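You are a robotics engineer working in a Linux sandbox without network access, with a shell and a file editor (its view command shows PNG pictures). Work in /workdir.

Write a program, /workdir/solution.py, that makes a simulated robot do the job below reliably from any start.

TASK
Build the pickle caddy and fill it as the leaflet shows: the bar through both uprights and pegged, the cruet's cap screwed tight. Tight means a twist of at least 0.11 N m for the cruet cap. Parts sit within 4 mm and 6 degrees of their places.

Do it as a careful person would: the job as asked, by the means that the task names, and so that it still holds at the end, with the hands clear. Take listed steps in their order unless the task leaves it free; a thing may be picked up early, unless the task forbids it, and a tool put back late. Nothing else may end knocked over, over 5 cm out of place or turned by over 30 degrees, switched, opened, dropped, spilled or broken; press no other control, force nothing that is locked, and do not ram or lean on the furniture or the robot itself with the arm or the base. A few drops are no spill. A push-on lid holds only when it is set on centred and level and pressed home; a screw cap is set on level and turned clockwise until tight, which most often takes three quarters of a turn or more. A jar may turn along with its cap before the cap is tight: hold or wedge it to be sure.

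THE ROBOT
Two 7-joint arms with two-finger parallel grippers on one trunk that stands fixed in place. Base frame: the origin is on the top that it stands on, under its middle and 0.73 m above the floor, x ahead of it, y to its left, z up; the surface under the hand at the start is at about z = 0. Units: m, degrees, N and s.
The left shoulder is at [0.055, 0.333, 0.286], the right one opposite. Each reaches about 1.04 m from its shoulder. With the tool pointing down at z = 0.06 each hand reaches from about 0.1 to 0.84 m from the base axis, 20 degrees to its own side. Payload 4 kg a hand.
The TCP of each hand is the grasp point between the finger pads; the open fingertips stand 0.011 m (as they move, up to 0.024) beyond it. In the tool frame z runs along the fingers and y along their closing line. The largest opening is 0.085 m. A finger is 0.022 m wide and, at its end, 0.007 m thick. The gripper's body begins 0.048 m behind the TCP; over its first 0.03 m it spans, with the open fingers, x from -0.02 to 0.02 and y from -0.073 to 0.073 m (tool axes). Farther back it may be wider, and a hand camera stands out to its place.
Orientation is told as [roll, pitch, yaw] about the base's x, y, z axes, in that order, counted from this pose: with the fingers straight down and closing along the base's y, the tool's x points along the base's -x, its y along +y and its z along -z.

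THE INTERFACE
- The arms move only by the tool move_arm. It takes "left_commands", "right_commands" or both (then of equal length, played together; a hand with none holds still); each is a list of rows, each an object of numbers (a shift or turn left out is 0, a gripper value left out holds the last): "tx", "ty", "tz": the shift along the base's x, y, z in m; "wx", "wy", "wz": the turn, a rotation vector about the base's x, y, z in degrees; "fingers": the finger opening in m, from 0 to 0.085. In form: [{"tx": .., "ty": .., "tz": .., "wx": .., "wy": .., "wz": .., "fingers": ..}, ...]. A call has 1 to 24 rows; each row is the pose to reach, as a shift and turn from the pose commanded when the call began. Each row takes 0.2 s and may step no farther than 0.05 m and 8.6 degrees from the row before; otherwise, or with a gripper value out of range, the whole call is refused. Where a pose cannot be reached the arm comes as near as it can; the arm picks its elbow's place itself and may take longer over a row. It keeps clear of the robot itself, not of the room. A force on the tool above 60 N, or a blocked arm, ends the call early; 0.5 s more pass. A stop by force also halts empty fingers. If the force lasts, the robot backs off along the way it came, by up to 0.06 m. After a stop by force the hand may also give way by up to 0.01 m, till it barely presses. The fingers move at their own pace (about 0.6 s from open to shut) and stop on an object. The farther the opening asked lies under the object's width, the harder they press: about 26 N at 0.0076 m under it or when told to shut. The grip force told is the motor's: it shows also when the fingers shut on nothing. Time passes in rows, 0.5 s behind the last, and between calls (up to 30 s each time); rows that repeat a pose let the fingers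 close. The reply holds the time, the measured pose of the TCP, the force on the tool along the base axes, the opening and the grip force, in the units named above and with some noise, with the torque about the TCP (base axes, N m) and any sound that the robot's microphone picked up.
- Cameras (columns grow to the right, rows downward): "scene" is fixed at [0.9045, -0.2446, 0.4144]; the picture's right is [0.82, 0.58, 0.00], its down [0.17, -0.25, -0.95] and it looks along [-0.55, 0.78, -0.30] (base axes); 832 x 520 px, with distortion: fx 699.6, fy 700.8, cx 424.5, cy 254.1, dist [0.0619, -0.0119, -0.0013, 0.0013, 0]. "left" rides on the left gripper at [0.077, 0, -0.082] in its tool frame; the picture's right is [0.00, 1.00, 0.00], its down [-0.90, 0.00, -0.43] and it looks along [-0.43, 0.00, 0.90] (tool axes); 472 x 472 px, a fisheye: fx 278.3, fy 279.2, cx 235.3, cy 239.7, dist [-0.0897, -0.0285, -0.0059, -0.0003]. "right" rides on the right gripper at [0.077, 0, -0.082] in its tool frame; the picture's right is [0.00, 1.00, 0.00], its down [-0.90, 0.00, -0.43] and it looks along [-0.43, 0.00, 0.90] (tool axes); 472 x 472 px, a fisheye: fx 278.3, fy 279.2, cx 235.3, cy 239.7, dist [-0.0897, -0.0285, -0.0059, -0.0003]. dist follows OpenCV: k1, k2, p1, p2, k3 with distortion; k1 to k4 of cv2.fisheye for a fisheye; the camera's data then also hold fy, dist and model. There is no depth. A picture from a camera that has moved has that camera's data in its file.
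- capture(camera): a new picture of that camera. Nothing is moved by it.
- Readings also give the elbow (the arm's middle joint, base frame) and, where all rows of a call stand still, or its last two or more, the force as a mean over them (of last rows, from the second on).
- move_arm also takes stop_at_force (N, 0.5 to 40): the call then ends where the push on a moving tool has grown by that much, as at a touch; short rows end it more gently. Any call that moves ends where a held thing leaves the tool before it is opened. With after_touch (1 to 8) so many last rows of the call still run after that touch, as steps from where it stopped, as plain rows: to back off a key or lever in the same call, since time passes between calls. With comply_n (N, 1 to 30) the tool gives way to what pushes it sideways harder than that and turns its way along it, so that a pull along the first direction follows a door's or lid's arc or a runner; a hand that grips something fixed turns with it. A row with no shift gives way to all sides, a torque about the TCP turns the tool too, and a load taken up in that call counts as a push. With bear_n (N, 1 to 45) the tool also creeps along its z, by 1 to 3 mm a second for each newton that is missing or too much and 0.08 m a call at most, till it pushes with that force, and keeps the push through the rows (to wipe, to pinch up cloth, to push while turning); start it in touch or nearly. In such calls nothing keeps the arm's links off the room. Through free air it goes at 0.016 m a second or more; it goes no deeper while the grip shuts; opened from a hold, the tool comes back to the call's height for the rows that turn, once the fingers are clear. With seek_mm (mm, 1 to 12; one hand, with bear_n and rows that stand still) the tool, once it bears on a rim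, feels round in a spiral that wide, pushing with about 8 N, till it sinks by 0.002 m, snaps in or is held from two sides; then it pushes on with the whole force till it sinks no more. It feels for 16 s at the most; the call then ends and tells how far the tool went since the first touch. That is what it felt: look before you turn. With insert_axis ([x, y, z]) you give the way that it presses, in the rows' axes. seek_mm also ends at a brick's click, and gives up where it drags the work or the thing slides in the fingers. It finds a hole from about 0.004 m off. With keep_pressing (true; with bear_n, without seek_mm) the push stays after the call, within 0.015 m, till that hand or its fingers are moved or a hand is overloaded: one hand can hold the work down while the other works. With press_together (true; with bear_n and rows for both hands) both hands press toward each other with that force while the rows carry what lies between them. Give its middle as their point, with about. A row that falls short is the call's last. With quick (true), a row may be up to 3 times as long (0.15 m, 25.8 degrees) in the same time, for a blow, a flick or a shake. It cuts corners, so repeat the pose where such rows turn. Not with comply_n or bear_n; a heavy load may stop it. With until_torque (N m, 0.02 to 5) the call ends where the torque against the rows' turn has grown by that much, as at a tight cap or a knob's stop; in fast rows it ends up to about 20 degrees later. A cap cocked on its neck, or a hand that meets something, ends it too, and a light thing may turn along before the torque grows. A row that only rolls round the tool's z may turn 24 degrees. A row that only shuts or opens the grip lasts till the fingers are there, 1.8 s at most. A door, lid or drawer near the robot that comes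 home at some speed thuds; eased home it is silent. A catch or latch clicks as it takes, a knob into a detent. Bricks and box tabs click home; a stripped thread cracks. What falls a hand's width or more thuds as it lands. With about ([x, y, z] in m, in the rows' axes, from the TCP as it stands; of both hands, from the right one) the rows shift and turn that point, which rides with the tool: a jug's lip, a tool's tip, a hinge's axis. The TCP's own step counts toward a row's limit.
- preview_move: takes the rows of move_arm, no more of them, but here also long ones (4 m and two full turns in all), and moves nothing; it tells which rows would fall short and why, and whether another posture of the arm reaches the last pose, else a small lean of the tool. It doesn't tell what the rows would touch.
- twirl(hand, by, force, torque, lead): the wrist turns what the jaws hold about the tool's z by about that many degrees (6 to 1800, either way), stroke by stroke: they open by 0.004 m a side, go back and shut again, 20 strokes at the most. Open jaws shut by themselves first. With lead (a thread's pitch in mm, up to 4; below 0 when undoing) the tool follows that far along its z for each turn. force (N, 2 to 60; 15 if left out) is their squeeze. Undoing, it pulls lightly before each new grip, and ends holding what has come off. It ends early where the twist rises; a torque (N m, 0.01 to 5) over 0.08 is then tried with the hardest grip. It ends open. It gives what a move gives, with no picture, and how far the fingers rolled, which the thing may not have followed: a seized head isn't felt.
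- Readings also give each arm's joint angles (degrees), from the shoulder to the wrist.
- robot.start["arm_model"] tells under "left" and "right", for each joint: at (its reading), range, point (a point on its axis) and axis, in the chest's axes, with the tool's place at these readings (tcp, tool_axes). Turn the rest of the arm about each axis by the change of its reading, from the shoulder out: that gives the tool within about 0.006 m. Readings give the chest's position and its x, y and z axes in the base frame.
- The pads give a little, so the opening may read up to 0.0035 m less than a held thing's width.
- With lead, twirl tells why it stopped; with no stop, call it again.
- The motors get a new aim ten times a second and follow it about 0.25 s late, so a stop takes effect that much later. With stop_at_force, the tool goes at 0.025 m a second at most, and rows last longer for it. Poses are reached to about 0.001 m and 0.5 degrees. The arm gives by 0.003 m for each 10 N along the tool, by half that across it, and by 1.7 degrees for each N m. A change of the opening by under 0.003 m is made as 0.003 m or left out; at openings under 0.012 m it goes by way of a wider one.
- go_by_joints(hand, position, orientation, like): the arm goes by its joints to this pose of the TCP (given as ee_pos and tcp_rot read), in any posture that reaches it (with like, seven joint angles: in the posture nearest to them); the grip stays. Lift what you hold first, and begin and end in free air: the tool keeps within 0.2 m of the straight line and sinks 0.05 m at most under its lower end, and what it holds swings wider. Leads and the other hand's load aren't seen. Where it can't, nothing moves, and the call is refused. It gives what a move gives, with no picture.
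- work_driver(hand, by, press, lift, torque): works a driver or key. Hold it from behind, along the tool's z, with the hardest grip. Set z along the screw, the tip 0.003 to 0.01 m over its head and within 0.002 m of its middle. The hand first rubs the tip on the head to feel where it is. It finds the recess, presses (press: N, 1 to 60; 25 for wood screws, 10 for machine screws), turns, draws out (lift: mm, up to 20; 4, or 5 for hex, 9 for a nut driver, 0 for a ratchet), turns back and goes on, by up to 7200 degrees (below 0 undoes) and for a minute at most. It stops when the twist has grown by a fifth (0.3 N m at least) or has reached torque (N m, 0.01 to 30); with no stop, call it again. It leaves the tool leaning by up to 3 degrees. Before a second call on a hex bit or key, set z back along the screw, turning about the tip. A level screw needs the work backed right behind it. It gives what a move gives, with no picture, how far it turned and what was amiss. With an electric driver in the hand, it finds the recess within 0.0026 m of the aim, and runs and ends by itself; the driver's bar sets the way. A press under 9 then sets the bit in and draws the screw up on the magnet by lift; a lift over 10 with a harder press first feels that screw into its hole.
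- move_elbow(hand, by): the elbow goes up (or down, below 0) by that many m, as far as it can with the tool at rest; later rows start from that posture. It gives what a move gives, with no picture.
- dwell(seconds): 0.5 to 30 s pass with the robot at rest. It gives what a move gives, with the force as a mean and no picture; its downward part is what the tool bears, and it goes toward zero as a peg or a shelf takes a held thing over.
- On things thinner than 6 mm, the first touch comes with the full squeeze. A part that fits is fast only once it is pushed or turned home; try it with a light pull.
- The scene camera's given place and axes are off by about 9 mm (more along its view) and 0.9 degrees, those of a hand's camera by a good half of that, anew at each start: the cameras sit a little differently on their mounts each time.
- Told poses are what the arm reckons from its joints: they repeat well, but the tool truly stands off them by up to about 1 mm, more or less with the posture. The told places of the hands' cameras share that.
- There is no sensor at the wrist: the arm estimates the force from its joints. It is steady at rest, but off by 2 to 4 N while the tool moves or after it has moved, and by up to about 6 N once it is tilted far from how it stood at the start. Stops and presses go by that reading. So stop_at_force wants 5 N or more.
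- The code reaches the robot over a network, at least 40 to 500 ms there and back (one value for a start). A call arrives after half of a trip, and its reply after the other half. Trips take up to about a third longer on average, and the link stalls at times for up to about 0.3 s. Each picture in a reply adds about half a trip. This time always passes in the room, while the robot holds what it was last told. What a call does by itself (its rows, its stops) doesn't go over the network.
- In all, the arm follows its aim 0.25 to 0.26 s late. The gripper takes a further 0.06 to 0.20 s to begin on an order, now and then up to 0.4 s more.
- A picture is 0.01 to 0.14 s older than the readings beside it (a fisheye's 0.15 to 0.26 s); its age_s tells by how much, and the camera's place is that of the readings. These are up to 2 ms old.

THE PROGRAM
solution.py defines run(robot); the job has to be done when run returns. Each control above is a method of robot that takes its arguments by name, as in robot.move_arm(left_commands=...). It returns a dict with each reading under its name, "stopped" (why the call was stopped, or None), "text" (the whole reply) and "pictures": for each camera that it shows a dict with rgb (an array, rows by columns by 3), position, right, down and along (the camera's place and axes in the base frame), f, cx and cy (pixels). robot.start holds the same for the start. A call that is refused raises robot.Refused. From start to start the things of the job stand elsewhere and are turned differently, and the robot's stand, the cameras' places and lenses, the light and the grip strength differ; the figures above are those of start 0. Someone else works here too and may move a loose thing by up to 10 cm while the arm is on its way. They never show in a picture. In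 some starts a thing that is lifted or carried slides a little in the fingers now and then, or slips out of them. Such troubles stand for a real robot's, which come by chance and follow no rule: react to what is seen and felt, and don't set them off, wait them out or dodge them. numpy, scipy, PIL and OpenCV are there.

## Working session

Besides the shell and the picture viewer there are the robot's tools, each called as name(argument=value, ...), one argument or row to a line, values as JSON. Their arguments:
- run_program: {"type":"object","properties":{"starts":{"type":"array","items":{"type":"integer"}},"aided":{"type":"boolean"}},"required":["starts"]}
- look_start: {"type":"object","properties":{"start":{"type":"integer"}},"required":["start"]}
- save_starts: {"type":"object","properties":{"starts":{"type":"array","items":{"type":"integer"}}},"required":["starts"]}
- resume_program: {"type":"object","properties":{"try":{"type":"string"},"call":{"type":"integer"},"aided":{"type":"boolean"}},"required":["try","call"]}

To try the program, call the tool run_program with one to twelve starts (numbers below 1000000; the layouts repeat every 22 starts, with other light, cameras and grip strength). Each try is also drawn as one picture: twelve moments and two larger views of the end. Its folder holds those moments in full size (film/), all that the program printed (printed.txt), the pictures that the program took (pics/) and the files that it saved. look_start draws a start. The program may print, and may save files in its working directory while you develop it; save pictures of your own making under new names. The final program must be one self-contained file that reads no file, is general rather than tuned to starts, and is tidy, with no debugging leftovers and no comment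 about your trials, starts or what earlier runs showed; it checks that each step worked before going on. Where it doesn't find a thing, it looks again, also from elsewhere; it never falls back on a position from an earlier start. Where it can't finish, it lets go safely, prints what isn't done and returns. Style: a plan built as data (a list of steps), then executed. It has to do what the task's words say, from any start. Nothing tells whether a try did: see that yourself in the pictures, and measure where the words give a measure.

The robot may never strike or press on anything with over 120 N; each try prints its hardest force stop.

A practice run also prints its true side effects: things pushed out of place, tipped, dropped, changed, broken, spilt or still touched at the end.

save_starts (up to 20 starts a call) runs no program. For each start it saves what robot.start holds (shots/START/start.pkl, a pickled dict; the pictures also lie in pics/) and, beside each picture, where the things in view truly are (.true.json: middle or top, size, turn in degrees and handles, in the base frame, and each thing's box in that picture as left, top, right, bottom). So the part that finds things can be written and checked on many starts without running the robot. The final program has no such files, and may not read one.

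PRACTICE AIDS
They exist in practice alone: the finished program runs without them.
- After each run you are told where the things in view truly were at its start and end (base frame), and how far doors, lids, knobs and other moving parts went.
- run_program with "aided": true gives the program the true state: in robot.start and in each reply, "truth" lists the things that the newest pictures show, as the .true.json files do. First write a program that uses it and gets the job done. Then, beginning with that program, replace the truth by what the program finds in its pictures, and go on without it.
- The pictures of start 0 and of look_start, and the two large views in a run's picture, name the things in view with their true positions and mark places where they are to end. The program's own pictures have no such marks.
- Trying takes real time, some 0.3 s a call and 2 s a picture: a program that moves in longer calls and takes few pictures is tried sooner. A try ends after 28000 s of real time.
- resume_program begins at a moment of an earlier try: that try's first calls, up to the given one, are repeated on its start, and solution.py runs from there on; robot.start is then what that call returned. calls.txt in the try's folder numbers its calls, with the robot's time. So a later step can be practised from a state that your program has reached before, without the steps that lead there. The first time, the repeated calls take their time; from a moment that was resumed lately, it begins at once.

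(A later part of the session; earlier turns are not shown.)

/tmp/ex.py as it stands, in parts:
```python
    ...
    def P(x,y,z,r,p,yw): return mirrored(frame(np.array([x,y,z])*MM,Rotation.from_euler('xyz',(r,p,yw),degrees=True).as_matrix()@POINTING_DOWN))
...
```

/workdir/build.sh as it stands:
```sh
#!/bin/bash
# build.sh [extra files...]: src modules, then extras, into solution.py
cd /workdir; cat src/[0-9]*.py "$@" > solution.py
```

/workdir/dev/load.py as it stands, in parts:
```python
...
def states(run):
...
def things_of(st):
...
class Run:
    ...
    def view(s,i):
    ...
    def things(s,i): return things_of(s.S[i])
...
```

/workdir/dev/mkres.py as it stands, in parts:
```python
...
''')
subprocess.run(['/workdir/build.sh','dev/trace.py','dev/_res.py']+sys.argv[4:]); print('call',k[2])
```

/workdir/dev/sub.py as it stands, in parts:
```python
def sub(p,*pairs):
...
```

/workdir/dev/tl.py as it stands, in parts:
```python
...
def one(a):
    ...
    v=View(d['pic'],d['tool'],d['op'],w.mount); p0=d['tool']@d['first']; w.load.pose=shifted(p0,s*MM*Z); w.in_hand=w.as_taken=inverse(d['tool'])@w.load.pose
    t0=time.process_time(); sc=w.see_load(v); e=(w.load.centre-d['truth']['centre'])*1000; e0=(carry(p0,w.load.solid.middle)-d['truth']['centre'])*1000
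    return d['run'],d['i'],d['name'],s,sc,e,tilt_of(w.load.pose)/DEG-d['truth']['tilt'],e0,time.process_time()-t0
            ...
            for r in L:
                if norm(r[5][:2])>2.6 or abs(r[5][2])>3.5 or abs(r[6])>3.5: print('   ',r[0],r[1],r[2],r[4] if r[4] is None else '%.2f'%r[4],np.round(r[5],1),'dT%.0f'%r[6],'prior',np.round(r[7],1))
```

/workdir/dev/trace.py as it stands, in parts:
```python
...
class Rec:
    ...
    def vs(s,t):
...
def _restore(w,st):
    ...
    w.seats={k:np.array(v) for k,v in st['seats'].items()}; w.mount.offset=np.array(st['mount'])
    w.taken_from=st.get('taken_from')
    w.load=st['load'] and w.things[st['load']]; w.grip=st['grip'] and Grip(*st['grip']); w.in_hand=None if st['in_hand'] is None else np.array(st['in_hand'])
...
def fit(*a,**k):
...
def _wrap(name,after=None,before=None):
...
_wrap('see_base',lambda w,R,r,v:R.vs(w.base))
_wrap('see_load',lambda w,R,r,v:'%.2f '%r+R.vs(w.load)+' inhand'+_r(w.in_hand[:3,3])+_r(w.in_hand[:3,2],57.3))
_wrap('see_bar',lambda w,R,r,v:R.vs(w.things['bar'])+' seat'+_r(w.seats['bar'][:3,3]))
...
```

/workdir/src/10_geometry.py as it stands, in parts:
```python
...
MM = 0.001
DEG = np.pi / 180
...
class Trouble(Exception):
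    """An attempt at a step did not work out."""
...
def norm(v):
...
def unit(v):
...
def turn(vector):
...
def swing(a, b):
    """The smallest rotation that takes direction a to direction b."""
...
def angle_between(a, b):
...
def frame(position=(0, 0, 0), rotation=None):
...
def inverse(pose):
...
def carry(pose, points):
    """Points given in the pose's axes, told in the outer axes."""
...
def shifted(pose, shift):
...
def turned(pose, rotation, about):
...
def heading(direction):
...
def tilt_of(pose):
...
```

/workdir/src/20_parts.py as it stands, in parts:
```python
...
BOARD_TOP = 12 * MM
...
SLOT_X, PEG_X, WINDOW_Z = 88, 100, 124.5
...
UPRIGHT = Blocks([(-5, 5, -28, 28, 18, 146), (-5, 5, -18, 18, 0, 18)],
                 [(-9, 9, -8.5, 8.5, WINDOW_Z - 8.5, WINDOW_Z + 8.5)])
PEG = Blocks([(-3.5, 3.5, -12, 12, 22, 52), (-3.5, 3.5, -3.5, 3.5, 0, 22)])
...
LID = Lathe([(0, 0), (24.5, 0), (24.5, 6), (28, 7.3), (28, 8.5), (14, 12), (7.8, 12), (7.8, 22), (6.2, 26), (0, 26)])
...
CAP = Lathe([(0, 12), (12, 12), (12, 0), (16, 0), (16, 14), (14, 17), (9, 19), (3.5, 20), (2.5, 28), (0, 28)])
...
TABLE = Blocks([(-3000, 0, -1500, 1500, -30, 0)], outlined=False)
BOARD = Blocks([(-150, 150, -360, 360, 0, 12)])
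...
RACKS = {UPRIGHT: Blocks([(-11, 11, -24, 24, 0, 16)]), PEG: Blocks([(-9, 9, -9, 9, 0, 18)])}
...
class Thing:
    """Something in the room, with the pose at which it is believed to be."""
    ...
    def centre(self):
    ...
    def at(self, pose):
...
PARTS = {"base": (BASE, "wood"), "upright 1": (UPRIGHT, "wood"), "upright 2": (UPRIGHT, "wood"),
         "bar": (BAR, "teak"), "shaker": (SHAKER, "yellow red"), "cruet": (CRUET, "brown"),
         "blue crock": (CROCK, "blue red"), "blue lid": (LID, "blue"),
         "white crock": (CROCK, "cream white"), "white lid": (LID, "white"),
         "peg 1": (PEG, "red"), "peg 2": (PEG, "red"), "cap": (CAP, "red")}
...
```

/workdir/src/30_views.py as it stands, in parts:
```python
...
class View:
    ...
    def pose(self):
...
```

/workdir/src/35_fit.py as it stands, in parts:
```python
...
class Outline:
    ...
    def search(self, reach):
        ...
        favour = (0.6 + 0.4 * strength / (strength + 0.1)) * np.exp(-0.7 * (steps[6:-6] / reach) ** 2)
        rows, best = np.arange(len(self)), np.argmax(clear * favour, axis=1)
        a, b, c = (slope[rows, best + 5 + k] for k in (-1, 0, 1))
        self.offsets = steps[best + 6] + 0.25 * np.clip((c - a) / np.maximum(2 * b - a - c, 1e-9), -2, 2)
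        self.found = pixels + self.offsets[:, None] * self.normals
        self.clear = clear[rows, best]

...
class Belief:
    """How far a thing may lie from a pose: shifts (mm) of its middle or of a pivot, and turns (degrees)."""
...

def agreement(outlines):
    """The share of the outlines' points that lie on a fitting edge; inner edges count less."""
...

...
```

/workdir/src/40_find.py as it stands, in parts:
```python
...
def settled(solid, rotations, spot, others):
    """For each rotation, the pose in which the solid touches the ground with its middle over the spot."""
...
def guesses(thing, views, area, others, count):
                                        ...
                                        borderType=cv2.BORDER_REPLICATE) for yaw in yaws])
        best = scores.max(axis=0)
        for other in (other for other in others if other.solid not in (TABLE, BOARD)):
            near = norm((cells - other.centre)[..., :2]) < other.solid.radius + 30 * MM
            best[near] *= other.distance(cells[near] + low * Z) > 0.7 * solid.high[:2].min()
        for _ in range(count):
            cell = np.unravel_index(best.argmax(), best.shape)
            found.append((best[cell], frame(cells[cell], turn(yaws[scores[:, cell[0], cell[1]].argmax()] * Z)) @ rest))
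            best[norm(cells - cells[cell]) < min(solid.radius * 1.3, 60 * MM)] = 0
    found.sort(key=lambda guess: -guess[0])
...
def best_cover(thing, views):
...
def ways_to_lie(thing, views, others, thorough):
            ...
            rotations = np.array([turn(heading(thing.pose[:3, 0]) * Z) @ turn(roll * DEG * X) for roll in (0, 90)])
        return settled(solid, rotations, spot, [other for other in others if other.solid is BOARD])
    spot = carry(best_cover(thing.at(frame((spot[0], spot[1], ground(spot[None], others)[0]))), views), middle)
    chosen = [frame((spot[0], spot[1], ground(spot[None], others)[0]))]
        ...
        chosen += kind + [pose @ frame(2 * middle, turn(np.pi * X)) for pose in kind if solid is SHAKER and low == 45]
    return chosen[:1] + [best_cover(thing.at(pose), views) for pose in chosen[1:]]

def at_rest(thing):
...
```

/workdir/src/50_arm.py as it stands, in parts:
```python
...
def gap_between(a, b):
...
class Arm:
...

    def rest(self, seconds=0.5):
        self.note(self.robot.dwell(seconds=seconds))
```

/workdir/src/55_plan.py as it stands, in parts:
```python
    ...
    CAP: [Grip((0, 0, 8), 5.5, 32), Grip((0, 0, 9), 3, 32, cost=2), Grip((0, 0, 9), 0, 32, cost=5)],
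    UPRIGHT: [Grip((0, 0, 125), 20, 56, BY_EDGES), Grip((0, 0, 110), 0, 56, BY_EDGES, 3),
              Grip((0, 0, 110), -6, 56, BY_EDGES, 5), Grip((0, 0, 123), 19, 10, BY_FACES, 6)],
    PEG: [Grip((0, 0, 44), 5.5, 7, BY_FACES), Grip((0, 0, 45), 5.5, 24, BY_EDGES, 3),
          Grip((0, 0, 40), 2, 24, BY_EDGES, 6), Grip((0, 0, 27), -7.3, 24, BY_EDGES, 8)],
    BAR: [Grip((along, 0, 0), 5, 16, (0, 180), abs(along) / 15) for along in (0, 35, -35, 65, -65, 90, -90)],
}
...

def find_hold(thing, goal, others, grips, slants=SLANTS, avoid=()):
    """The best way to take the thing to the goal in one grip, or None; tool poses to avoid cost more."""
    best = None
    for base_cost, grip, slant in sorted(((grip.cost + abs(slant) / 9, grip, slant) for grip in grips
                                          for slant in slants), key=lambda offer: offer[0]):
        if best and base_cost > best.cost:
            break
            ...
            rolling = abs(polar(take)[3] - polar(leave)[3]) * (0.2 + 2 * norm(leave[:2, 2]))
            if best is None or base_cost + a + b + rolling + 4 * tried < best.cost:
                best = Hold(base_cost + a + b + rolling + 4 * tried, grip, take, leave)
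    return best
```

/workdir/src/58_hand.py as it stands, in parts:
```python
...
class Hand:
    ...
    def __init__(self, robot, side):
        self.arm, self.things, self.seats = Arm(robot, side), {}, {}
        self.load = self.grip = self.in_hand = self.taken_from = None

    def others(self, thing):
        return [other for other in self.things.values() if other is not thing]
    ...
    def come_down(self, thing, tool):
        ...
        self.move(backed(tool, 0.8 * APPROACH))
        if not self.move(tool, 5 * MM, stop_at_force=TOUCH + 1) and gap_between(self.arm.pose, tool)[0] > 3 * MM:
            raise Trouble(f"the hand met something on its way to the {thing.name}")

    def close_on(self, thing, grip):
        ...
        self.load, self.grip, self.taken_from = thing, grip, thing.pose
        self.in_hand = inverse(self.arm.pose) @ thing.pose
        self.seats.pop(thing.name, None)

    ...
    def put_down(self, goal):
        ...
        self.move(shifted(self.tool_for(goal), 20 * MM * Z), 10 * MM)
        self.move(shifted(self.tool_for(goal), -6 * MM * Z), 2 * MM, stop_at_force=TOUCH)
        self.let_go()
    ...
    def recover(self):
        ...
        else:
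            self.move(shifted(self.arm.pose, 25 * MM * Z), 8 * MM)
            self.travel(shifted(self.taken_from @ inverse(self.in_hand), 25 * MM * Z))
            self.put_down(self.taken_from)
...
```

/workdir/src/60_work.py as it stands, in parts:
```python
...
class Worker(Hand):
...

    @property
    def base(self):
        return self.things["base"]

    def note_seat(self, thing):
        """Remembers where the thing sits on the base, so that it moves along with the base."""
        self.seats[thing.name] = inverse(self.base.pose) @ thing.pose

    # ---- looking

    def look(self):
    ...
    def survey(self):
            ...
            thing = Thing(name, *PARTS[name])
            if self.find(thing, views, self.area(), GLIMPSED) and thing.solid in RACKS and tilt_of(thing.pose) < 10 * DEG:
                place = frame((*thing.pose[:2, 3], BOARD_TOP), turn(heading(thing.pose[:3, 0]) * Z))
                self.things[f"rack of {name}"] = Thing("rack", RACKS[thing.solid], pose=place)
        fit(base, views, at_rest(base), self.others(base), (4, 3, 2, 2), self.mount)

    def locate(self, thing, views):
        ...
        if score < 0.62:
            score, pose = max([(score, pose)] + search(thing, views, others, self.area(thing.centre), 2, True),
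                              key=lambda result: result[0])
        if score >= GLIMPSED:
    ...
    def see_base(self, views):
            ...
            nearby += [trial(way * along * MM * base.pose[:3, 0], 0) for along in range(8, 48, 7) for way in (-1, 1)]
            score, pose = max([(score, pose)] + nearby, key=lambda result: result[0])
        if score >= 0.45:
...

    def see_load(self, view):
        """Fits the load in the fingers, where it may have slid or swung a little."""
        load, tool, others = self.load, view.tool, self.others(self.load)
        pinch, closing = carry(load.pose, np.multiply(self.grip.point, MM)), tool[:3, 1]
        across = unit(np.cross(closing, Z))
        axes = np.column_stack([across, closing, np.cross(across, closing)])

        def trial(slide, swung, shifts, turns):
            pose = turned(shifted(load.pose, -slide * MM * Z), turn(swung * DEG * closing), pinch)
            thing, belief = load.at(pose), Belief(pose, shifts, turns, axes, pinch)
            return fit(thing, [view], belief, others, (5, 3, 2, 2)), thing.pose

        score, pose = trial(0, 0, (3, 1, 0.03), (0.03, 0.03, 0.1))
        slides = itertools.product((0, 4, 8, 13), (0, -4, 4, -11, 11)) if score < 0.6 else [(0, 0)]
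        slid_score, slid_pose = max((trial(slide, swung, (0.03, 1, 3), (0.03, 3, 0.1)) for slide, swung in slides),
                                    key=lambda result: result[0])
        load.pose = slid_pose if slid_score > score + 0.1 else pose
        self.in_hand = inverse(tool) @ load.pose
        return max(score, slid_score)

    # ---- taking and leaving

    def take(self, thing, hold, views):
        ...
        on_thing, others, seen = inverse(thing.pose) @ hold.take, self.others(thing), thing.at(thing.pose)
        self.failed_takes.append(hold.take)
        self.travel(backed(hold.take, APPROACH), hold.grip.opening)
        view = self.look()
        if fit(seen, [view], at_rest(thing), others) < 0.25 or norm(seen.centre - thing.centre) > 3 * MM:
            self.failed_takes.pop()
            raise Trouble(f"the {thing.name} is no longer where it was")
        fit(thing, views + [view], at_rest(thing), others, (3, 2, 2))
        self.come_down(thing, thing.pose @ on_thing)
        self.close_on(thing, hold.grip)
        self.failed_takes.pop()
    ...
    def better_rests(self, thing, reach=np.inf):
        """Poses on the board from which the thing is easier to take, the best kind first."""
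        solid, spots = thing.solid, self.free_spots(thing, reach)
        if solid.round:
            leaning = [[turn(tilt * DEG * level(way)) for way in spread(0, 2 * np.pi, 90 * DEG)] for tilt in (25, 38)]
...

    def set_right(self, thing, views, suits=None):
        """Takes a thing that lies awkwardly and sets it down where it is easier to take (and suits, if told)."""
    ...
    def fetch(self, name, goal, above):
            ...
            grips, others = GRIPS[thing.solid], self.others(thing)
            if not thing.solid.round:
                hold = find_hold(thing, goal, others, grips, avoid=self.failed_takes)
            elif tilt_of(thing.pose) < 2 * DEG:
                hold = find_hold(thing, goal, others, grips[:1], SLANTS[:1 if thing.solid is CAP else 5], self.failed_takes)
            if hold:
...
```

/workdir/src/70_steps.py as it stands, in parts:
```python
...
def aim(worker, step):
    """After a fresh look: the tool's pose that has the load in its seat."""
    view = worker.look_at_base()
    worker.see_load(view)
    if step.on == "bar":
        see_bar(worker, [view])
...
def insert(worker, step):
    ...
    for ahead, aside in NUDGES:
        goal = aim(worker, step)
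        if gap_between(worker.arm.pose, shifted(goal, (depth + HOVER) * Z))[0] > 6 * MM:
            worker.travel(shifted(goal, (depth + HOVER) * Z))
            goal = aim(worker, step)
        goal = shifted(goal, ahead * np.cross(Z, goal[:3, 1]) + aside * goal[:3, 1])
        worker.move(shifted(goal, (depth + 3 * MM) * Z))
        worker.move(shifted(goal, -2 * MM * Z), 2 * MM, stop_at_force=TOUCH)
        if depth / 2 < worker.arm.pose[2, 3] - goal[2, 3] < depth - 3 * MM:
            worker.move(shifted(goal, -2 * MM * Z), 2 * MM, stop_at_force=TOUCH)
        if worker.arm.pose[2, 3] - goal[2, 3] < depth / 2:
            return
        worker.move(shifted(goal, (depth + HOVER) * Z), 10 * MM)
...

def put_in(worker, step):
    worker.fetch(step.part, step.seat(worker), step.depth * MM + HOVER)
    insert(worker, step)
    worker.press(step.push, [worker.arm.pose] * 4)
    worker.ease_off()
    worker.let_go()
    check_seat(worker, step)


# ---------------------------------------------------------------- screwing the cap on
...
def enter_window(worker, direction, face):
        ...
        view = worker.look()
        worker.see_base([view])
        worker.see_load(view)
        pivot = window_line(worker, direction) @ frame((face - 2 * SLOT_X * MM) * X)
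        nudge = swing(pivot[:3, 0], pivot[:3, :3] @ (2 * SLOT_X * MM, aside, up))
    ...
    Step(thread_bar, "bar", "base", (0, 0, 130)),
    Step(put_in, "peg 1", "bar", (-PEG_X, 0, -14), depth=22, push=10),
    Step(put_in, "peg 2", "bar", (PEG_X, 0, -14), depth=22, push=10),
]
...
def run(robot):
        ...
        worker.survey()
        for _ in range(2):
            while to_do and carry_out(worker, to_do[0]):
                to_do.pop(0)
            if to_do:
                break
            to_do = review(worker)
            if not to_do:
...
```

```bash
cd /workdir/dev && export OMP_NUM_THREADS=1 OPENBLAS_NUM_THREADS=1 && python3 - <<'E'
from sub import sub
s=open('/workdir/src/60_work.py').read()
a=s.index('    def see_load(self, view):'); b=s.index('    # ---- taking and leaving')
s=s[:a]+'''    def see_load(self, view):
        """Fits the load in the fingers, where it may have slid down or swung; tells how well that went."""
        load, others, closing = self.load, self.others(self.load), view.tool[:3, 1]
        taken, across = view.tool @ self.as_taken, unit(np.cross(closing, Z))
        pinch = carry(taken, np.multiply(self.grip.point, MM))
        axes = np.column_stack([across, closing, np.cross(across, closing)])

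        def trial(slide, swung):
            thing = load.at(shifted(turned(taken, turn(swung * DEG * closing), pinch), -slide * MM * Z))
            belief = Belief(thing.pose, (0.03, 1, 3) if slide else (1, 1, 0.03), (0.03, 3 if swung else 0.03, 0.1), axes, pinch)
            return fit(thing, [view], belief, others, (5, 3, 2, 2)) - 0.1 * bool(slide) - 0.2 * bool(swung), thing.pose

        results = [trial(0, 0)]
        if best(results)[0] < 0.6:
            results += [trial(slide, 0) for slide in (3, 7, 11, 15, 19, 24)]
        if best(results)[0] < 0.35:
            results += [trial(slide, swung) for slide in (0, 4, 10) for swung in (-6, 6, -14, 14)]
        score, load.pose = best(results)
        self.in_hand = inverse(view.tool) @ load.pose
        return score

'''+s[b:]
a=s.index('    def set_right(self'); 
s=s[:a]+'''    def set_right(self, thing, views, leads_on):
        """Takes a thing that lies awkwardly and sets it down in a pose that leads on, or at least in another."""
        def differs(pose):
            return norm(thing.at(pose).centre - thing.centre) > 60 * MM or angle_between(pose[:3, 2], thing.pose[:3, 2]) > 60 * DEG

        if norm((thing.centre - SHOULDER)[:2]) < CRAMPED and self.get_help(thing):
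            return
        rests = list(self.better_rests(thing))
        for goal in itertools.chain(filter(leads_on, rests), filter(differs, rests)):
            hold = find_hold(thing, goal, self.others(thing), GRIPS[thing.solid], avoid=self.failed_takes)
            if hold:
                self.take(thing, hold, views)
                self.carry_to(shifted(hold.leave, 25 * MM * Z))
                self.put_down(goal)
                return
        raise Trouble(f"the {thing.name} cannot be reached")

    def fetch(self, name, goal, above):
        """Brings the part to that height above the goal. A round part is first stood up."""
        def leads_on(pose):
            if thing.solid in (LID, CAP) or (thing.solid.round and tilt_of(pose) < DEG):
                return True
            target = frame((*thing.at(pose).centre[:2], BOARD_TOP)) if thing.solid.round else goal
            return find_hold(thing.at(pose), target, others, grips)

        for _ in range(4):
            views = self.inspect(name)
            thing, hold = self.things[name], None
            grips, others = GRIPS[thing.solid], self.others(thing)
            if not thing.solid.round:
                hold = find_hold(thing, goal, others, grips, avoid=self.failed_takes)
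            elif tilt_of(thing.pose) < 2 * DEG:
                hold = find_hold(thing, goal, others, grips[:1], SLANTS[:1 if thing.solid is CAP else 5], self.failed_takes)
            if hold:
                self.take(thing, hold, views)
                self.carry_to(shifted(hold.leave, above * Z))
                return
            self.set_right(thing, views, leads_on)
        raise Trouble(f"the {name} could not be set right")
'''
open('/workdir/src/60_work.py','w').write(s)
sub('60_work.py',
("""            score, pose = max([(score, pose)] + search(thing, views, others, self.area(thing.centre), 2, True),
                              key=lambda result: result[0])""","""            score, pose = best([(score, pose)] + search(thing, views, others, self.area(thing.centre), 2, True))"""),
("score, pose = max([(score, pose)] + nearby, key=lambda result: result[0])","score, pose = best([(score, pose)] + nearby)"),
("""        self.failed_takes.append(hold.take)
        try:
            helper.travel(backed(hold.take, APPROACH), hold.grip.opening)
""","""        self.failed_takes.append(hold.take)
        del helper.things["column"]  # it cannot be passed over, and the robot keeps the hand off it anyway
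        try:
            helper.travel(backed(hold.take, APPROACH), hold.grip.opening)
            helper.arm.raise_elbow()
"""))
sub('50_arm.py',("    def rest(self,","""    def raise_elbow(self):
        self.note(self.robot.move_elbow(hand=self.side, by=0.1))

    def rest(self,"""))
sub('35_fit.py',("def agreement(outlines):",'''def best(results):
    """Of pairs of a score and a pose, the one that scores highest."""
    return max(results, key=lambda result: result[0])


def agreement(outlines):'''))
sub('58_hand.py',
("self.load = self.grip = self.in_hand = self.taken_from = None","self.load = self.grip = self.in_hand = self.as_taken = self.taken_from = None"),
("        self.in_hand = inverse(self.arm.pose) @ thing.pose\n","        self.in_hand = self.as_taken = inverse(self.arm.pose) @ thing.pose\n"),
("""        if not self.move(tool, 5 * MM, stop_at_force=TOUCH + 1) and gap_between(self.arm.pose, tool)[0] > 3 * MM:
            raise Trouble(f"the hand met something on its way to the {thing.name}")""",
"""        self.move(tool, 5 * MM, stop_at_force=TOUCH + 1)
        if gap_between(self.arm.pose, tool)[0] > 3.5 * MM:
            raise Trouble(f"the hand was held up on its way to the {thing.name}")"""))
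sub('70_steps.py',
("""        if depth / 2 < worker.arm.pose[2, 3] - goal[2, 3] < depth - 3 * MM:
            worker.move(shifted(goal, -2 * MM * Z), 2 * MM, stop_at_force=TOUCH)
        if worker.arm.pose[2, 3] - goal[2, 3] < depth / 2:
""","""        slide = (goal @ worker.as_taken - goal @ worker.in_hand)[2, 3]
        deep_enough = max((depth - slide) / 2, 3 * MM)
        if deep_enough < worker.arm.pose[2, 3] - goal[2, 3] < depth - 3 * MM:
            worker.move(shifted(goal, -2 * MM * Z), 2 * MM, stop_at_force=TOUCH)
        if worker.arm.pose[2, 3] - goal[2, 3] < deep_enough:
"""),
("""    worker.press(step.push, [worker.arm.pose] * 4)
""","""    if step.push:
        worker.press(step.push, [worker.arm.pose] * 4)
"""),
("depth=22, push=10),\n    Step(put_in, \"peg 2\", \"bar\", (PEG_X, 0, -14), depth=22, push=10)","depth=22),\n    Step(put_in, \"peg 2\", \"bar\", (PEG_X, 0, -14), depth=22)"))
sub('40_find.py',
("""        return settled(solid, rotations, spot, [other for other in others if other.solid is BOARD])
""","""        poses = settled(solid, rotations, spot, [other for other in others if other.solid is BOARD])
        if solid in RACKS and tilt_of(thing.pose) > 45 * DEG:
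            poses += [best_cover(thing.at(pose), views) for pose in settled(solid, rotations, spot, others)]
        return poses
"""),
("""    if not thing.solid.round:
        return Belief(thing.pose, (8, 8, 0.2), (0.4, 0.4, 15))
""","""    if not thing.solid.round:
        plumb = turned(thing.pose, swing(thing.pose[:3, 2], Z), thing.centre)
        return Belief(plumb if tilt_of(thing.pose) < 3 * DEG else thing.pose, (8, 8, 0.2), (0.4, 0.4, 15))
"""),
("""        best = scores.max(axis=0)
        for other in (other for other in others if other.solid not in (TABLE, BOARD)):
            near = norm((cells - other.centre)[..., :2]) < other.solid.radius + 30 * MM
            best[near] *=""","""        peaks = scores.max(axis=0)
        for other in (other for other in others if other.solid not in (TABLE, BOARD)):
            near = norm((cells - other.centre)[..., :2]) < other.solid.radius + 30 * MM
            peaks[near] *="""),
("cell = np.unravel_index(best.argmax(), best.shape)\n            found.append((best[cell],","cell = np.unravel_index(peaks.argmax(), peaks.shape)\n            found.append((peaks[cell],"),
("            best[norm(cells - cells[cell])","            peaks[norm(cells - cells[cell])"))
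s=open('/workdir/src/35_fit.py').read()
s=s.replace("rows, best = np.arange(len(self)), np.argmax(clear * favour, axis=1)","rows, chosen = np.arange(len(self)), np.argmax(clear * favour, axis=1)").replace("slope[rows, best + 5 + k]","slope[rows, chosen + 5 + k]").replace("steps[best + 6]","steps[chosen + 6]").replace("clear[rows, best]","clear[rows, chosen]")
open('/workdir/src/35_fit.py','w').write(s)
s=open('/workdir/src/55_plan.py').read()
a=s.index('def find_hold'); t=s[a:].replace('best = None','chosen = None').replace('if best and base_cost > best.cost','if chosen and base_cost > chosen.cost').replace('if best is None or base_cost + a + b + rolling + 4 * tried < best.cost','if chosen is None or base_cost + a + b + rolling + 4 * tried < chosen.cost').replace('best = Hold','chosen = Hold').replace('return best','return chosen')
open('/workdir/src/55_plan.py','w').write(s[:a]+t)
s=open('trace.py').read()
s=s.replace("w.taken_from=st.get('taken_from')","w.taken_from=st.get('taken_from'); w.as_taken=st['in_hand'] and np.array(st['in_hand'])")
open('trace.py','w').write(s)
E
grep -n "\bbest\b" ../src/*.py | cut -c1-140; cat t7.py | head -30
```

```text
../src/35_fit.py:120:def best(results):
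../src/40_find.py:90:    """Rough poses at which the paint seen from above suits the thing's footprint, best first."""
../src/40_find.py:142:    """The thing's pose, shifted over the ground to where it covers its paint best."""
../src/40_find.py:202:    """Fits of the thing in the area, as pairs of how well it fits and its pose, best first."""
../src/55_plan.py:188:    """The best way to take the thing to the goal in one grip, or None; tool poses to avoid cost more."""
../src/60_work.py:111:            score, pose = best([(score, pose)] + search(thing, views, others, self.area(thing.centre), 2, True))
../src/60_work.py:151:            score, pose = best([(score, pose)] + nearby)
../src/60_work.py:193:        if best(results)[0] < 0.6:
../src/60_work.py:195:        if best(results)[0] < 0.35:
../src/60_work.py:197:        score, load.pose = best(results)
../src/60_work.py:234:        """Poses on the board from which the thing is easier to take, the best kind first."""
# offline: what set_right would do for the cap in the given runs
from load import *
import re
for run in sys.argv[1:]:
    S=states(run); k=[k for k in S if isinstance(k,tuple) and k[1]=='cap'][0]; R=Run(run); i=[c for c in R.caps if c>k[2]][2]
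    w=Worker.__new__(Worker); w.things=R.things(i); w.things['right column']=Thing("column", COLUMN, pose=frame(SHOULDER * (1, -1, 0))); t=w.things['cap']; t0=time.time()
    H={n:o.at(mirrored(o.pose)) for n,o in w.things.items()}; twin=H['cap']; oth=[x for x in H.values() if x is not twin]
    print(run,np.round(t.centre*1000),'T%.0f h%.0f'%(tilt_of(t.pose)/DEG,heading(t.pose[:3,2])/DEG),[np.round(s[:2]*1000).tolist() for s in w.free_spots(t,HELPER_REACH)])
    for goal in w.better_rests(t,HELPER_REACH):
        h=find_hold(twin,mirrored(goal),oth,GRIPS[CAP])
        if h:
            print('  goal',np.round(goal[:3,3]*1000),'T%.0f'%(tilt_of(goal)/DEG),'cost %.1f'%h.cost,h.grip.point,h.grip.depth,'take dir',np.round(mirrored(h.take)[:3,2],2),'roll %.0f %.0f'%(polar(h.take)[3]/DEG,polar(h.leave)[3]/DEG),'%.1fs'%(time.time()-t0))
            r=route(HELPER_PARKED,backed(h.take,APPROACH),hand_points(frame(),0.05),list(H.values())); print('  route',len(r)); break
    else: print('  none',time.time()-t0)
```

```bash
cd /workdir/dev && export OMP_NUM_THREADS=1 OPENBLAS_NUM_THREADS=1 && cat > t8.py <<'E'
# offline: can a peg / upright that lies on the board be brought to its seat?
from load import *
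import multiprocessing as mp
def one(run):
    S=states(run); out=run
    for part in sys.argv[1].split(','):
        k=[k for k in S if isinstance(k,tuple) and k[1]==part]
        if not k: continue
        w=Worker.__new__(Worker); w.things=things_of(S[k[0]]); t=w.things[part]; step=[s for s in PLAN if s.part==part][0]; goal=step.seat(w); t0=time.time()
        sp=w.free_spots(t,np.inf); t.pose=settled(t.solid,np.array([turn(0.3*Z)@turn(90*DEG*Y)]),sp[0],[w.things['board']])[0]; O=w.others(t)
        res=[find_hold(t.at(p),goal,O,GRIPS[t.solid]) for p in list(w.better_rests(t))[:12]]
        out+=' | %s %s %.0fs'%(part,''.join('.' if h is None else str(min(9,int(h.cost/4))) for h in res),time.time()-t0)
    return out
with mp.Pool(2) as P:
    for o in P.map(one,[os.path.basename(d) for d in sorted(glob.glob('/workdir/runs/024_start*'))]): print(o)
E
time python3 t8.py "upright 1,upright 2,peg 1,peg 2"
```

```text
024_start1 | upright 1 . 2s | upright 2 . 2s | peg 1 ............ 6s | peg 2 ............ 6s
024_start10 | upright 1 .44.....4... 7s | upright 2 .54..4.5.... 5s | peg 1 ............ 4s | peg 2 ............ 4s
024_start11 | upright 1 .44.... 6s | upright 2 ..4.... 3s
024_start12 | upright 1 .......5 3s | upright 2 ...... 4s | peg 1 ............ 8s | peg 2 ............ 7s
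024_start14 | upright 1 .4..... 3s | upright 2 ..3....4. 3s | peg 1 ............ 6s
024_start16 | upright 1 6........5 6s | upright 2 .......... 6s | peg 1 ............ 5s | peg 2 ............ 6s
024_start18 | upright 1  2s | upright 2  1s | peg 1 ............ 6s | peg 2 ............ 7s
024_start3 | upright 1 ..4...6.... 5s | upright 2 .......4.... 4s | peg 1 ............ 5s | peg 2 ............ 7s
024_start5 | upright 1 ....... 5s | upright 2 4...3.4 5s | peg 1 ............ 5s | peg 2 ............ 4s
024_start6 | upright 1 .... 3s | upright 2 ..3.4. 4s | peg 1 ............ 8s | peg 2 ............ 5s
024_start7 | upright 1  2s | upright 2  1s
024_start8 | upright 1 ...... 3s | upright 2 ...... 3s | peg 1 ............ 5s | peg 2 ............ 8s
real	1m46.369s
user	3m17.502s
sys	0m0.245s
```

```bash
cd /workdir/dev && export OMP_NUM_THREADS=1 OPENBLAS_NUM_THREADS=1 && cat > t9.py <<'E'
from load import *
for run,part in (('024_start5','peg 2'),('024_start3','peg 1'),('024_start8','upright 1')):
    S=states(run); k=[k for k in S if isinstance(k,tuple) and k[1]==part]
    w=Worker.__new__(Worker); w.things=things_of(S[k[0]]); t=w.things[part]; goal=[s for s in PLAN if s.part==part][0].seat(w); home=t.pose
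    sp=w.free_spots(t,np.inf); O=w.others(t); board=w.things['board']
    P=settled(t.solid,np.array([turn(y*DEG*Z)@turn(90*DEG*Y) for y in range(0,360,45)]),sp[0],[board])
    print(run,part,np.round(sp[0],2))
    for g in GRIPS[t.solid]:
        if g.spins is BY_FACES: continue
        print('  ',g.point,g.depth,' '.join('%d:b%d,t%d,l%d,r%d'%(s,g.bite(t.solid,s),sum(bool(easy_poses(t.at(p),g,s,[board],g.opening)) for p in P),len(easy_poses(t.at(goal),g,s,O,(g.width+9)*MM)),len(easy_poses(t.at(home),g,s,O,(g.width+9)*MM))) for s in (32,45,57,-32,-45,-57)))
E
python3 t9.py
```

```text
024_start5 peg 2 [0.39 0.33 0.01]
   (0, 0, 45) 5.5 32:b96,t0,l0,r2 45:b105,t0,l0,r2 57:b114,t0,l1,r1 -32:b96,t0,l0,r2 -45:b105,t0,l0,r2 -57:b114,t0,l0,r1
   (0, 0, 40) 2 32:b100,t0,l0,r2 45:b92,t0,l0,r2 57:b108,t0,l0,r1 -32:b100,t0,l0,r2 -45:b92,t0,l0,r1 -57:b108,t0,l0,r1
   (0, 0, 27) -7.3 32:b86,t0,l0,r2 45:b36,t0,l0,r2 57:b12,t5,l0,r1 -32:b86,t0,l0,r2 -45:b36,t0,l0,r1 -57:b12,t4,l0,r1
024_start3 peg 1 [0.35 0.28 0.01]
   (0, 0, 45) 5.5 32:b96,t0,l0,r2 45:b105,t0,l0,r2 57:b114,t0,l0,r1 -32:b96,t0,l0,r2 -45:b105,t0,l0,r2 -57:b114,t0,l0,r1
   (0, 0, 40) 2 32:b100,t0,l0,r2 45:b92,t0,l0,r2 57:b108,t0,l0,r1 -32:b100,t0,l0,r2 -45:b92,t0,l0,r2 -57:b108,t0,l0,r1
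   (0, 0, 27) -7.3 32:b86,t0,l0,r2 45:b36,t0,l0,r2 57:b12,t5,l0,r1 -32:b86,t0,l0,r2 -45:b36,t0,l0,r2 -57:b12,t4,l0,r1
024_start8 upright 1 [0.35 0.93 0.01]
   (0, 0, 125) 20 32:b374,t0,l2,r1 45:b330,t0,l2,r1 57:b262,t0,l1,r1 -32:b374,t0,l2,r1 -45:b330,t0,l2,r1 -57:b262,t0,l1,r1
   (0, 0, 110) 0 32:b207,t0,l2,r1 45:b165,t0,l2,r1 57:b131,t0,l1,r1 -32:b207,t0,l2,r1 -45:b165,t0,l2,r1 -57:b131,t0,l1,r1
   (0, 0, 110) -6 32:b137,t0,l2,r1 45:b78,t4,l2,r1 57:b39,t4,l1,r1 -32:b137,t0,l2,r1 -45:b78,t4,l2,r1 -57:b39,t4,l1,r1
```

```bash
cd /workdir/dev && export OMP_NUM_THREADS=1 OPENBLAS_NUM_THREADS=1 && python3 - <<'E'
from sub import sub
sub('55_plan.py',
("""    UPRIGHT: [Grip((0, 0, 125), 20, 56, BY_EDGES), Grip((0, 0, 110), 0, 56, BY_EDGES, 3),
              Grip((0, 0, 110), -6, 56, BY_EDGES, 5), Grip((0, 0, 123), 19, 10, BY_FACES, 6)],
    PEG: [Grip((0, 0, 44), 5.5, 7, BY_FACES), Grip((0, 0, 45), 5.5, 24, BY_EDGES, 3),
          Grip((0, 0, 40), 2, 24, BY_EDGES, 6), Grip((0, 0, 27), -7.3, 24, BY_EDGES, 8)],
""","""    UPRIGHT: [Grip((0, 0, 125), 20, 56, BY_EDGES), Grip((0, 0, 123), 19, 10, BY_FACES, 6),
              Grip((0, 0, 80), 3.5, 56, BY_EDGES, 7), Grip((0, 0, 85), -2.9, 56, BY_EDGES, 7),
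              Grip((0, 0, 85), -6, 56, BY_EDGES, 8)],
    PEG: [Grip((0, 0, 44), 5.5, 7, BY_FACES), Grip((0, 0, 45), 5.5, 24, BY_EDGES, 3),
          Grip((0, 0, 38), 2, 24, BY_EDGES, 7), Grip((0, 0, 28), -4.7, 24, BY_EDGES, 8),
          Grip((0, 0, 25), -8.1, 24, BY_EDGES, 9)],
"""))
sub('58_hand.py',
("""    def others(self, thing):""",'''    @property
    def slide(self):
        """How far the load has slid down in the fingers."""
        return (self.arm.pose @ (self.as_taken - self.in_hand))[2, 3]

    def others(self, thing):'''),
("self.move(shifted(self.tool_for(goal), -6 * MM * Z), 2 * MM, stop_at_force=TOUCH)","self.move(shifted(self.tool_for(goal), -(6 * MM + self.slide) * Z), 2 * MM, stop_at_force=TOUCH)"),
("            self.move(shifted(self.arm.pose, 25 * MM * Z), 8 * MM)\n            self.travel(","            self.move(shifted(self.arm.pose, (25 * MM + self.slide) * Z), 8 * MM)\n            self.travel("))
sub('60_work.py',
('''"""Fits the load in the fingers, where it may have slid down or swung; tells how well that went."""''',
 '''"""Fits the load in the fingers; tells whether it was seen there. If not, it is taken to hang far down."""'''),
("""        score, load.pose = best(results)
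        self.in_hand = inverse(view.tool) @ load.pose
        return score
""","""        score, pose = best(results)
        seen = score > 0.25 or load.solid.round
        load.pose = pose if seen else shifted(taken, -35 * MM * Z)
        self.in_hand = inverse(view.tool) @ load.pose
        return seen

    def check_load(self, view):
        if not self.see_load(view):
            raise Trouble(f"the {self.load.name} hangs askew in the fingers")
"""),
("""            if self.find(thing, views, self.area(), GLIMPSED) and thing.solid in RACKS and tilt_of(thing.pose) < 10 * DEG:
                place = frame((*thing.pose[:2, 3], BOARD_TOP), turn(heading(thing.pose[:3, 0]) * Z))
                self.things[f"rack of {name}"] = Thing("rack", RACKS[thing.solid], pose=place)
""","""            if self.find(thing, views, self.area(), GLIMPSED):
                self.note_rack(thing)
"""),
("""    # ---- looking
""",'''    def note_rack(self, thing):
        """Remembers the rack that the thing stands in, if it does."""
        if thing.solid in RACKS and tilt_of(thing.pose) < 10 * DEG and thing.pose[2, 3] < BOARD_TOP + 3 * MM:
            place = frame((*thing.pose[:2, 3], BOARD_TOP), turn(heading(thing.pose[:3, 0]) * Z))
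            self.things[f"rack of {thing.name}"] = Thing("rack", RACKS[thing.solid], pose=place)

    # ---- looking
'''),
("""        fit(thing, views + [view], at_rest(thing), others, (3, 2, 2))
""","""        fit(thing, views + [view], at_rest(thing), others, (3, 2, 2))
        self.note_rack(thing)
"""),
("""    def fetch(self, name, goal, above):
        \"\"\"Brings the part to that height above the goal. A round part is first stood up.\"\"\"
""","""    def fetch(self, thing, views, goal, above):
        \"\"\"Brings the part to that height above the goal. A round part is first stood up.\"\"\"
        grips = GRIPS[thing.solid]

"""),
("return find_hold(thing.at(pose), target, others, grips)","return find_hold(thing.at(pose), target, self.others(thing), grips)"),
("""            views = self.inspect(name)
            thing, hold = self.things[name], None
            grips, others = GRIPS[thing.solid], self.others(thing)
""","""            hold, others = None, self.others(thing)
"""),
("""            self.set_right(thing, views, leads_on)
        raise Trouble(f"the {name} could not be set right")""","""            self.set_right(thing, views, leads_on)
            views = self.inspect(thing.name)
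        raise Trouble(f"the {thing.name} could not be set right")"""),
("""        solid, spots = thing.solid, self.free_spots(thing, reach)
""","""        solid, spots = thing.solid, self.free_spots(thing, reach)
"""))
sub('70_steps.py',
("""    view = worker.look_at_base()
    worker.see_load(view)
""","""    view = worker.look_at_base() if step.on in PARTS else worker.look()
    worker.check_load(view)
"""),
("""        goal = aim(worker, step)
        if gap_between(worker.arm.pose, shifted(goal, (depth + HOVER) * Z))[0] > 6 * MM:
            worker.travel(shifted(goal, (depth + HOVER) * Z))
            goal = aim(worker, step)
""","""        for _ in range(2):
            goal = aim(worker, step)
            if gap_between(worker.arm.pose, shifted(goal, (depth + HOVER) * Z))[0] < 6 * MM:
                break
            worker.travel(shifted(goal, (depth + HOVER) * Z))
"""),
("""        slide = (goal @ worker.as_taken - goal @ worker.in_hand)[2, 3]
        deep_enough = max((depth - slide) / 2, 3 * MM)
""","""        deep_enough = max((depth - worker.slide) / 2, 3 * MM)
"""),
("""def put_in(worker, step):
    worker.fetch(step.part, step.seat(worker), step.depth * MM + HOVER)
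    insert(worker, step)
    if step.push:
        worker.press(step.push, [worker.arm.pose] * 4)
    worker.ease_off()
    worker.let_go()
    check_seat(worker, step)
""",'''def bring(worker, step, views):
    worker.fetch(worker.things[step.part], views, step.seat(worker), step.depth * MM + HOVER)
    insert(worker, step)
    if step.push:
        worker.press(step.push, [worker.arm.pose] * 4)
    worker.ease_off()
    worker.let_go()


def put_in(worker, step):
    """Puts the part into its seat. One that has fallen over is first stood in its rack again, if it has one."""
    views, rack = worker.inspect(step.part), f"rack of {step.part}"
    if rack in worker.things and tilt_of(worker.things[step.part].pose) > 45 * DEG:
        bring(worker, Step(bring, step.part, rack, (0, 0, 0), depth=16), views)
        views = worker.inspect(step.part)
    bring(worker, step, views)
    check_seat(worker, step)
'''),
("""        worker.see_base([view])
        worker.see_load(view)
""","""        worker.see_base([view])
        worker.check_load(view)
"""))
s=open('trace.py').read()
s=s.replace("_wrap('see_load',lambda w,R,r,v:'%.2f '%r+R.vs(w.load)","_wrap('see_load',lambda w,R,r,v:'%s slide%.1f '%(r,w.slide*1000)+R.vs(w.load)")
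open('trace.py','w').write(s)
s=open('tl.py').read()
s=s.replace("sc=w.see_load(v)","sc=float(w.see_load(v))").replace("if norm(r[5][:2])>2.6 or abs(r[5][2])>3.5 or abs(r[6])>3.5: print","if norm(r[5][:2])>2.6 or abs(r[5][2])>3.5 or abs(r[6])>3.5 or not r[4]: print")
open('tl.py','w').write(s)
s=open('t8.py').read()
s=s.replace("goal=step.seat(w)","goal=w.things['rack of '+part].pose")
open('t8.py','w').write(s)
E
python3 tl.py - 0 "upright|peg|bar"; python3 t9.py;  python3 t8.py "upright 1,upright 2,peg 1,peg 2"
```

```text
slide 0.0 upright 2/47(0.9) bar 1/18(1.3) peg 2/78(1.0) cpu 0.09
    023_start2 51 upright 1 0.00 [  4.8 -43.6 -12.8] dT-39 prior [  4.8 -43.6  22.2]
    024_start11 51 upright 1 1.00 [-0.3  0.9  4.7] dT-1 prior [-0.2  0.3  4.7]
    024_start5 470 bar 1.00 [ 0.7 -2.7  0.4] dT0 prior [ 0.3 -1.1  0.4]
    024_start5 612 peg 2 1.00 [-14.8 -17.5   0.8] dT0 prior [-14.2 -16.2   0.8]
    024_start5 632 peg 2 1.00 [ 18.1 -14.4  -0.2] dT-0 prior [ 17.7 -14.4  -0.2]
024_start5 peg 2 [0.39 0.33 0.01]
   (0, 0, 45) 5.5 32:b96,t0,l0,r2 45:b105,t0,l0,r2 57:b114,t0,l1,r1 -32:b96,t0,l0,r2 -45:b105,t0,l0,r2 -57:b114,t0,l0,r1
   (0, 0, 38) 2 32:b114,t0,l0,r2 45:b105,t0,l0,r2 57:b116,t0,l0,r1 -32:b114,t0,l0,r2 -45:b105,t0,l0,r1 -57:b116,t0,l0,r1
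   (0, 0, 28) -4.7 32:b106,t0,l0,r2 45:b65,t0,l0,r2 57:b33,t5,l0,r1 -32:b106,t0,l0,r2 -45:b65,t0,l0,r1 -57:b33,t4,l0,r1
   (0, 0, 25) -8.1 32:b80,t0,l0,r2 45:b28,t5,l0,r2 57:b8,t5,l0,r1 -32:b80,t0,l0,r2 -45:b28,t4,l0,r1 -57:b8,t4,l0,r1
024_start3 peg 1 [0.35 0.28 0.01]
   (0, 0, 45) 5.5 32:b96,t0,l0,r2 45:b105,t0,l0,r2 57:b114,t0,l0,r1 -32:b96,t0,l0,r2 -45:b105,t0,l0,r2 -57:b114,t0,l0,r1
   (0, 0, 38) 2 32:b114,t0,l0,r2 45:b105,t0,l0,r2 57:b116,t0,l0,r1 -32:b114,t0,l0,r2 -45:b105,t0,l0,r2 -57:b116,t0,l0,r1
   (0, 0, 28) -4.7 32:b106,t0,l0,r2 45:b65,t0,l0,r2 57:b33,t5,l0,r1 -32:b106,t0,l0,r2 -45:b65,t0,l0,r2 -57:b33,t4,l0,r1
   (0, 0, 25) -8.1 32:b80,t0,l0,r2 45:b28,t5,l0,r2 57:b8,t5,l0,r1 -32:b80,t0,l0,r2 -45:b28,t4,l0,r2 -57:b8,t4,l0,r1
024_start8 upright 1 [0.35 0.93 0.01]
   (0, 0, 125) 20 32:b374,t0,l2,r1 45:b330,t0,l2,r1 57:b262,t0,l1,r1 -32:b374,t0,l2,r1 -45:b330,t0,l2,r1 -57:b262,t0,l1,r1
   (0, 0, 80) 3.5 32:b251,t0,l2,r1 45:b203,t0,l2,r1 57:b192,t0,l0,r1 -32:b251,t0,l2,r1 -45:b203,t0,l2,r1 -57:b192,t0,l0,r1
   (0, 0, 85) -2.9 32:b175,t0,l2,r1 45:b119,t0,l2,r1 57:b80,t4,l1,r1 -32:b175,t0,l2,r1 -45:b119,t0,l2,r1 -57:b80,t4,l1,r1
   (0, 0, 85) -6 32:b137,t0,l2,r1 45:b78,t4,l2,r1 57:b39,t4,l1,r1 -32:b137,t0,l2,r1 -45:b78,t4,l2,r1 -57:b39,t4,l1,r1
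024_start1 | upright 1 . 2s | upright 2 . 2s | peg 1 ..5..6...... 7s | peg 2 55.565.5...6 7s
024_start10 | upright 1 .45.....5... 8s | upright 2 .65..5.65... 7s | peg 1 ..5..5..6..8 5s | peg 2 55.56555.5.5 10s
024_start11 | upright 1 .65..5. 7s | upright 2 .54..6. 4s
024_start12 | upright 1 .7...5.6 4s | upright 2 .5...5 6s | peg 1 ............ 10s | peg 2 55.56555.565 6s
024_start14 | upright 1 55.656. 5s | upright 2 .55.5.55. 9s | peg 1 ..5..5...... 8s
024_start16 | upright 1 4.5......4 8s | upright 2 5.5..6.... 8s | peg 1 55.555.5.566 9s | peg 2 .65..5.6...5 5s
024_start18 | upright 1  2s | upright 2  1s | peg 1 ............ 7s | peg 2 56.5765...67 7s
024_start3 | upright 1 ..4...5...6 10s | upright 2 .65..5.5...5 8s | peg 1 55.555.5.6.5 7s | peg 2 .65..5.65..7 7s
024_start5 | upright 1 ...4..4 6s | upright 2 5.6.4.5 6s | peg 1 ............ 6s | peg 2 55.56555.565 5s
024_start6 | upright 1 ...5 2s | upright 2 .55.5. 4s | peg 1 ..5..5.....6 6s | peg 2 55.55555.556 6s
024_start7 | upright 1  1s | upright 2  1s
024_start8 | upright 1 ..5.5. 4s | upright 2 ..4.4. 5s | peg 1 .65..6.66..5 5s | peg 2 55.56555.565 8s
```

```bash
cd /workdir && ./build.sh dev/trace.py && export OMP_NUM_THREADS=1 OPENBLAS_NUM_THREADS=1 && python3 -c "import solution; print('ok')" && wc -l src/*.py && ls runs | tail -15
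```

```text
ok
  260 src/10_geometry.py
   88 src/20_parts.py
  130 src/30_views.py
  155 src/35_fit.py
  214 src/40_find.py
  102 src/50_arm.py
  203 src/55_plan.py
  129 src/58_hand.py
  331 src/60_work.py
  382 src/70_steps.py
 1994 total
023_start8
023_start9
024_start1
024_start10
024_start11
024_start12
024_start14
024_start16
024_start18
024_start3
024_start5
024_start6
024_start7
024_start8
025_start3
```

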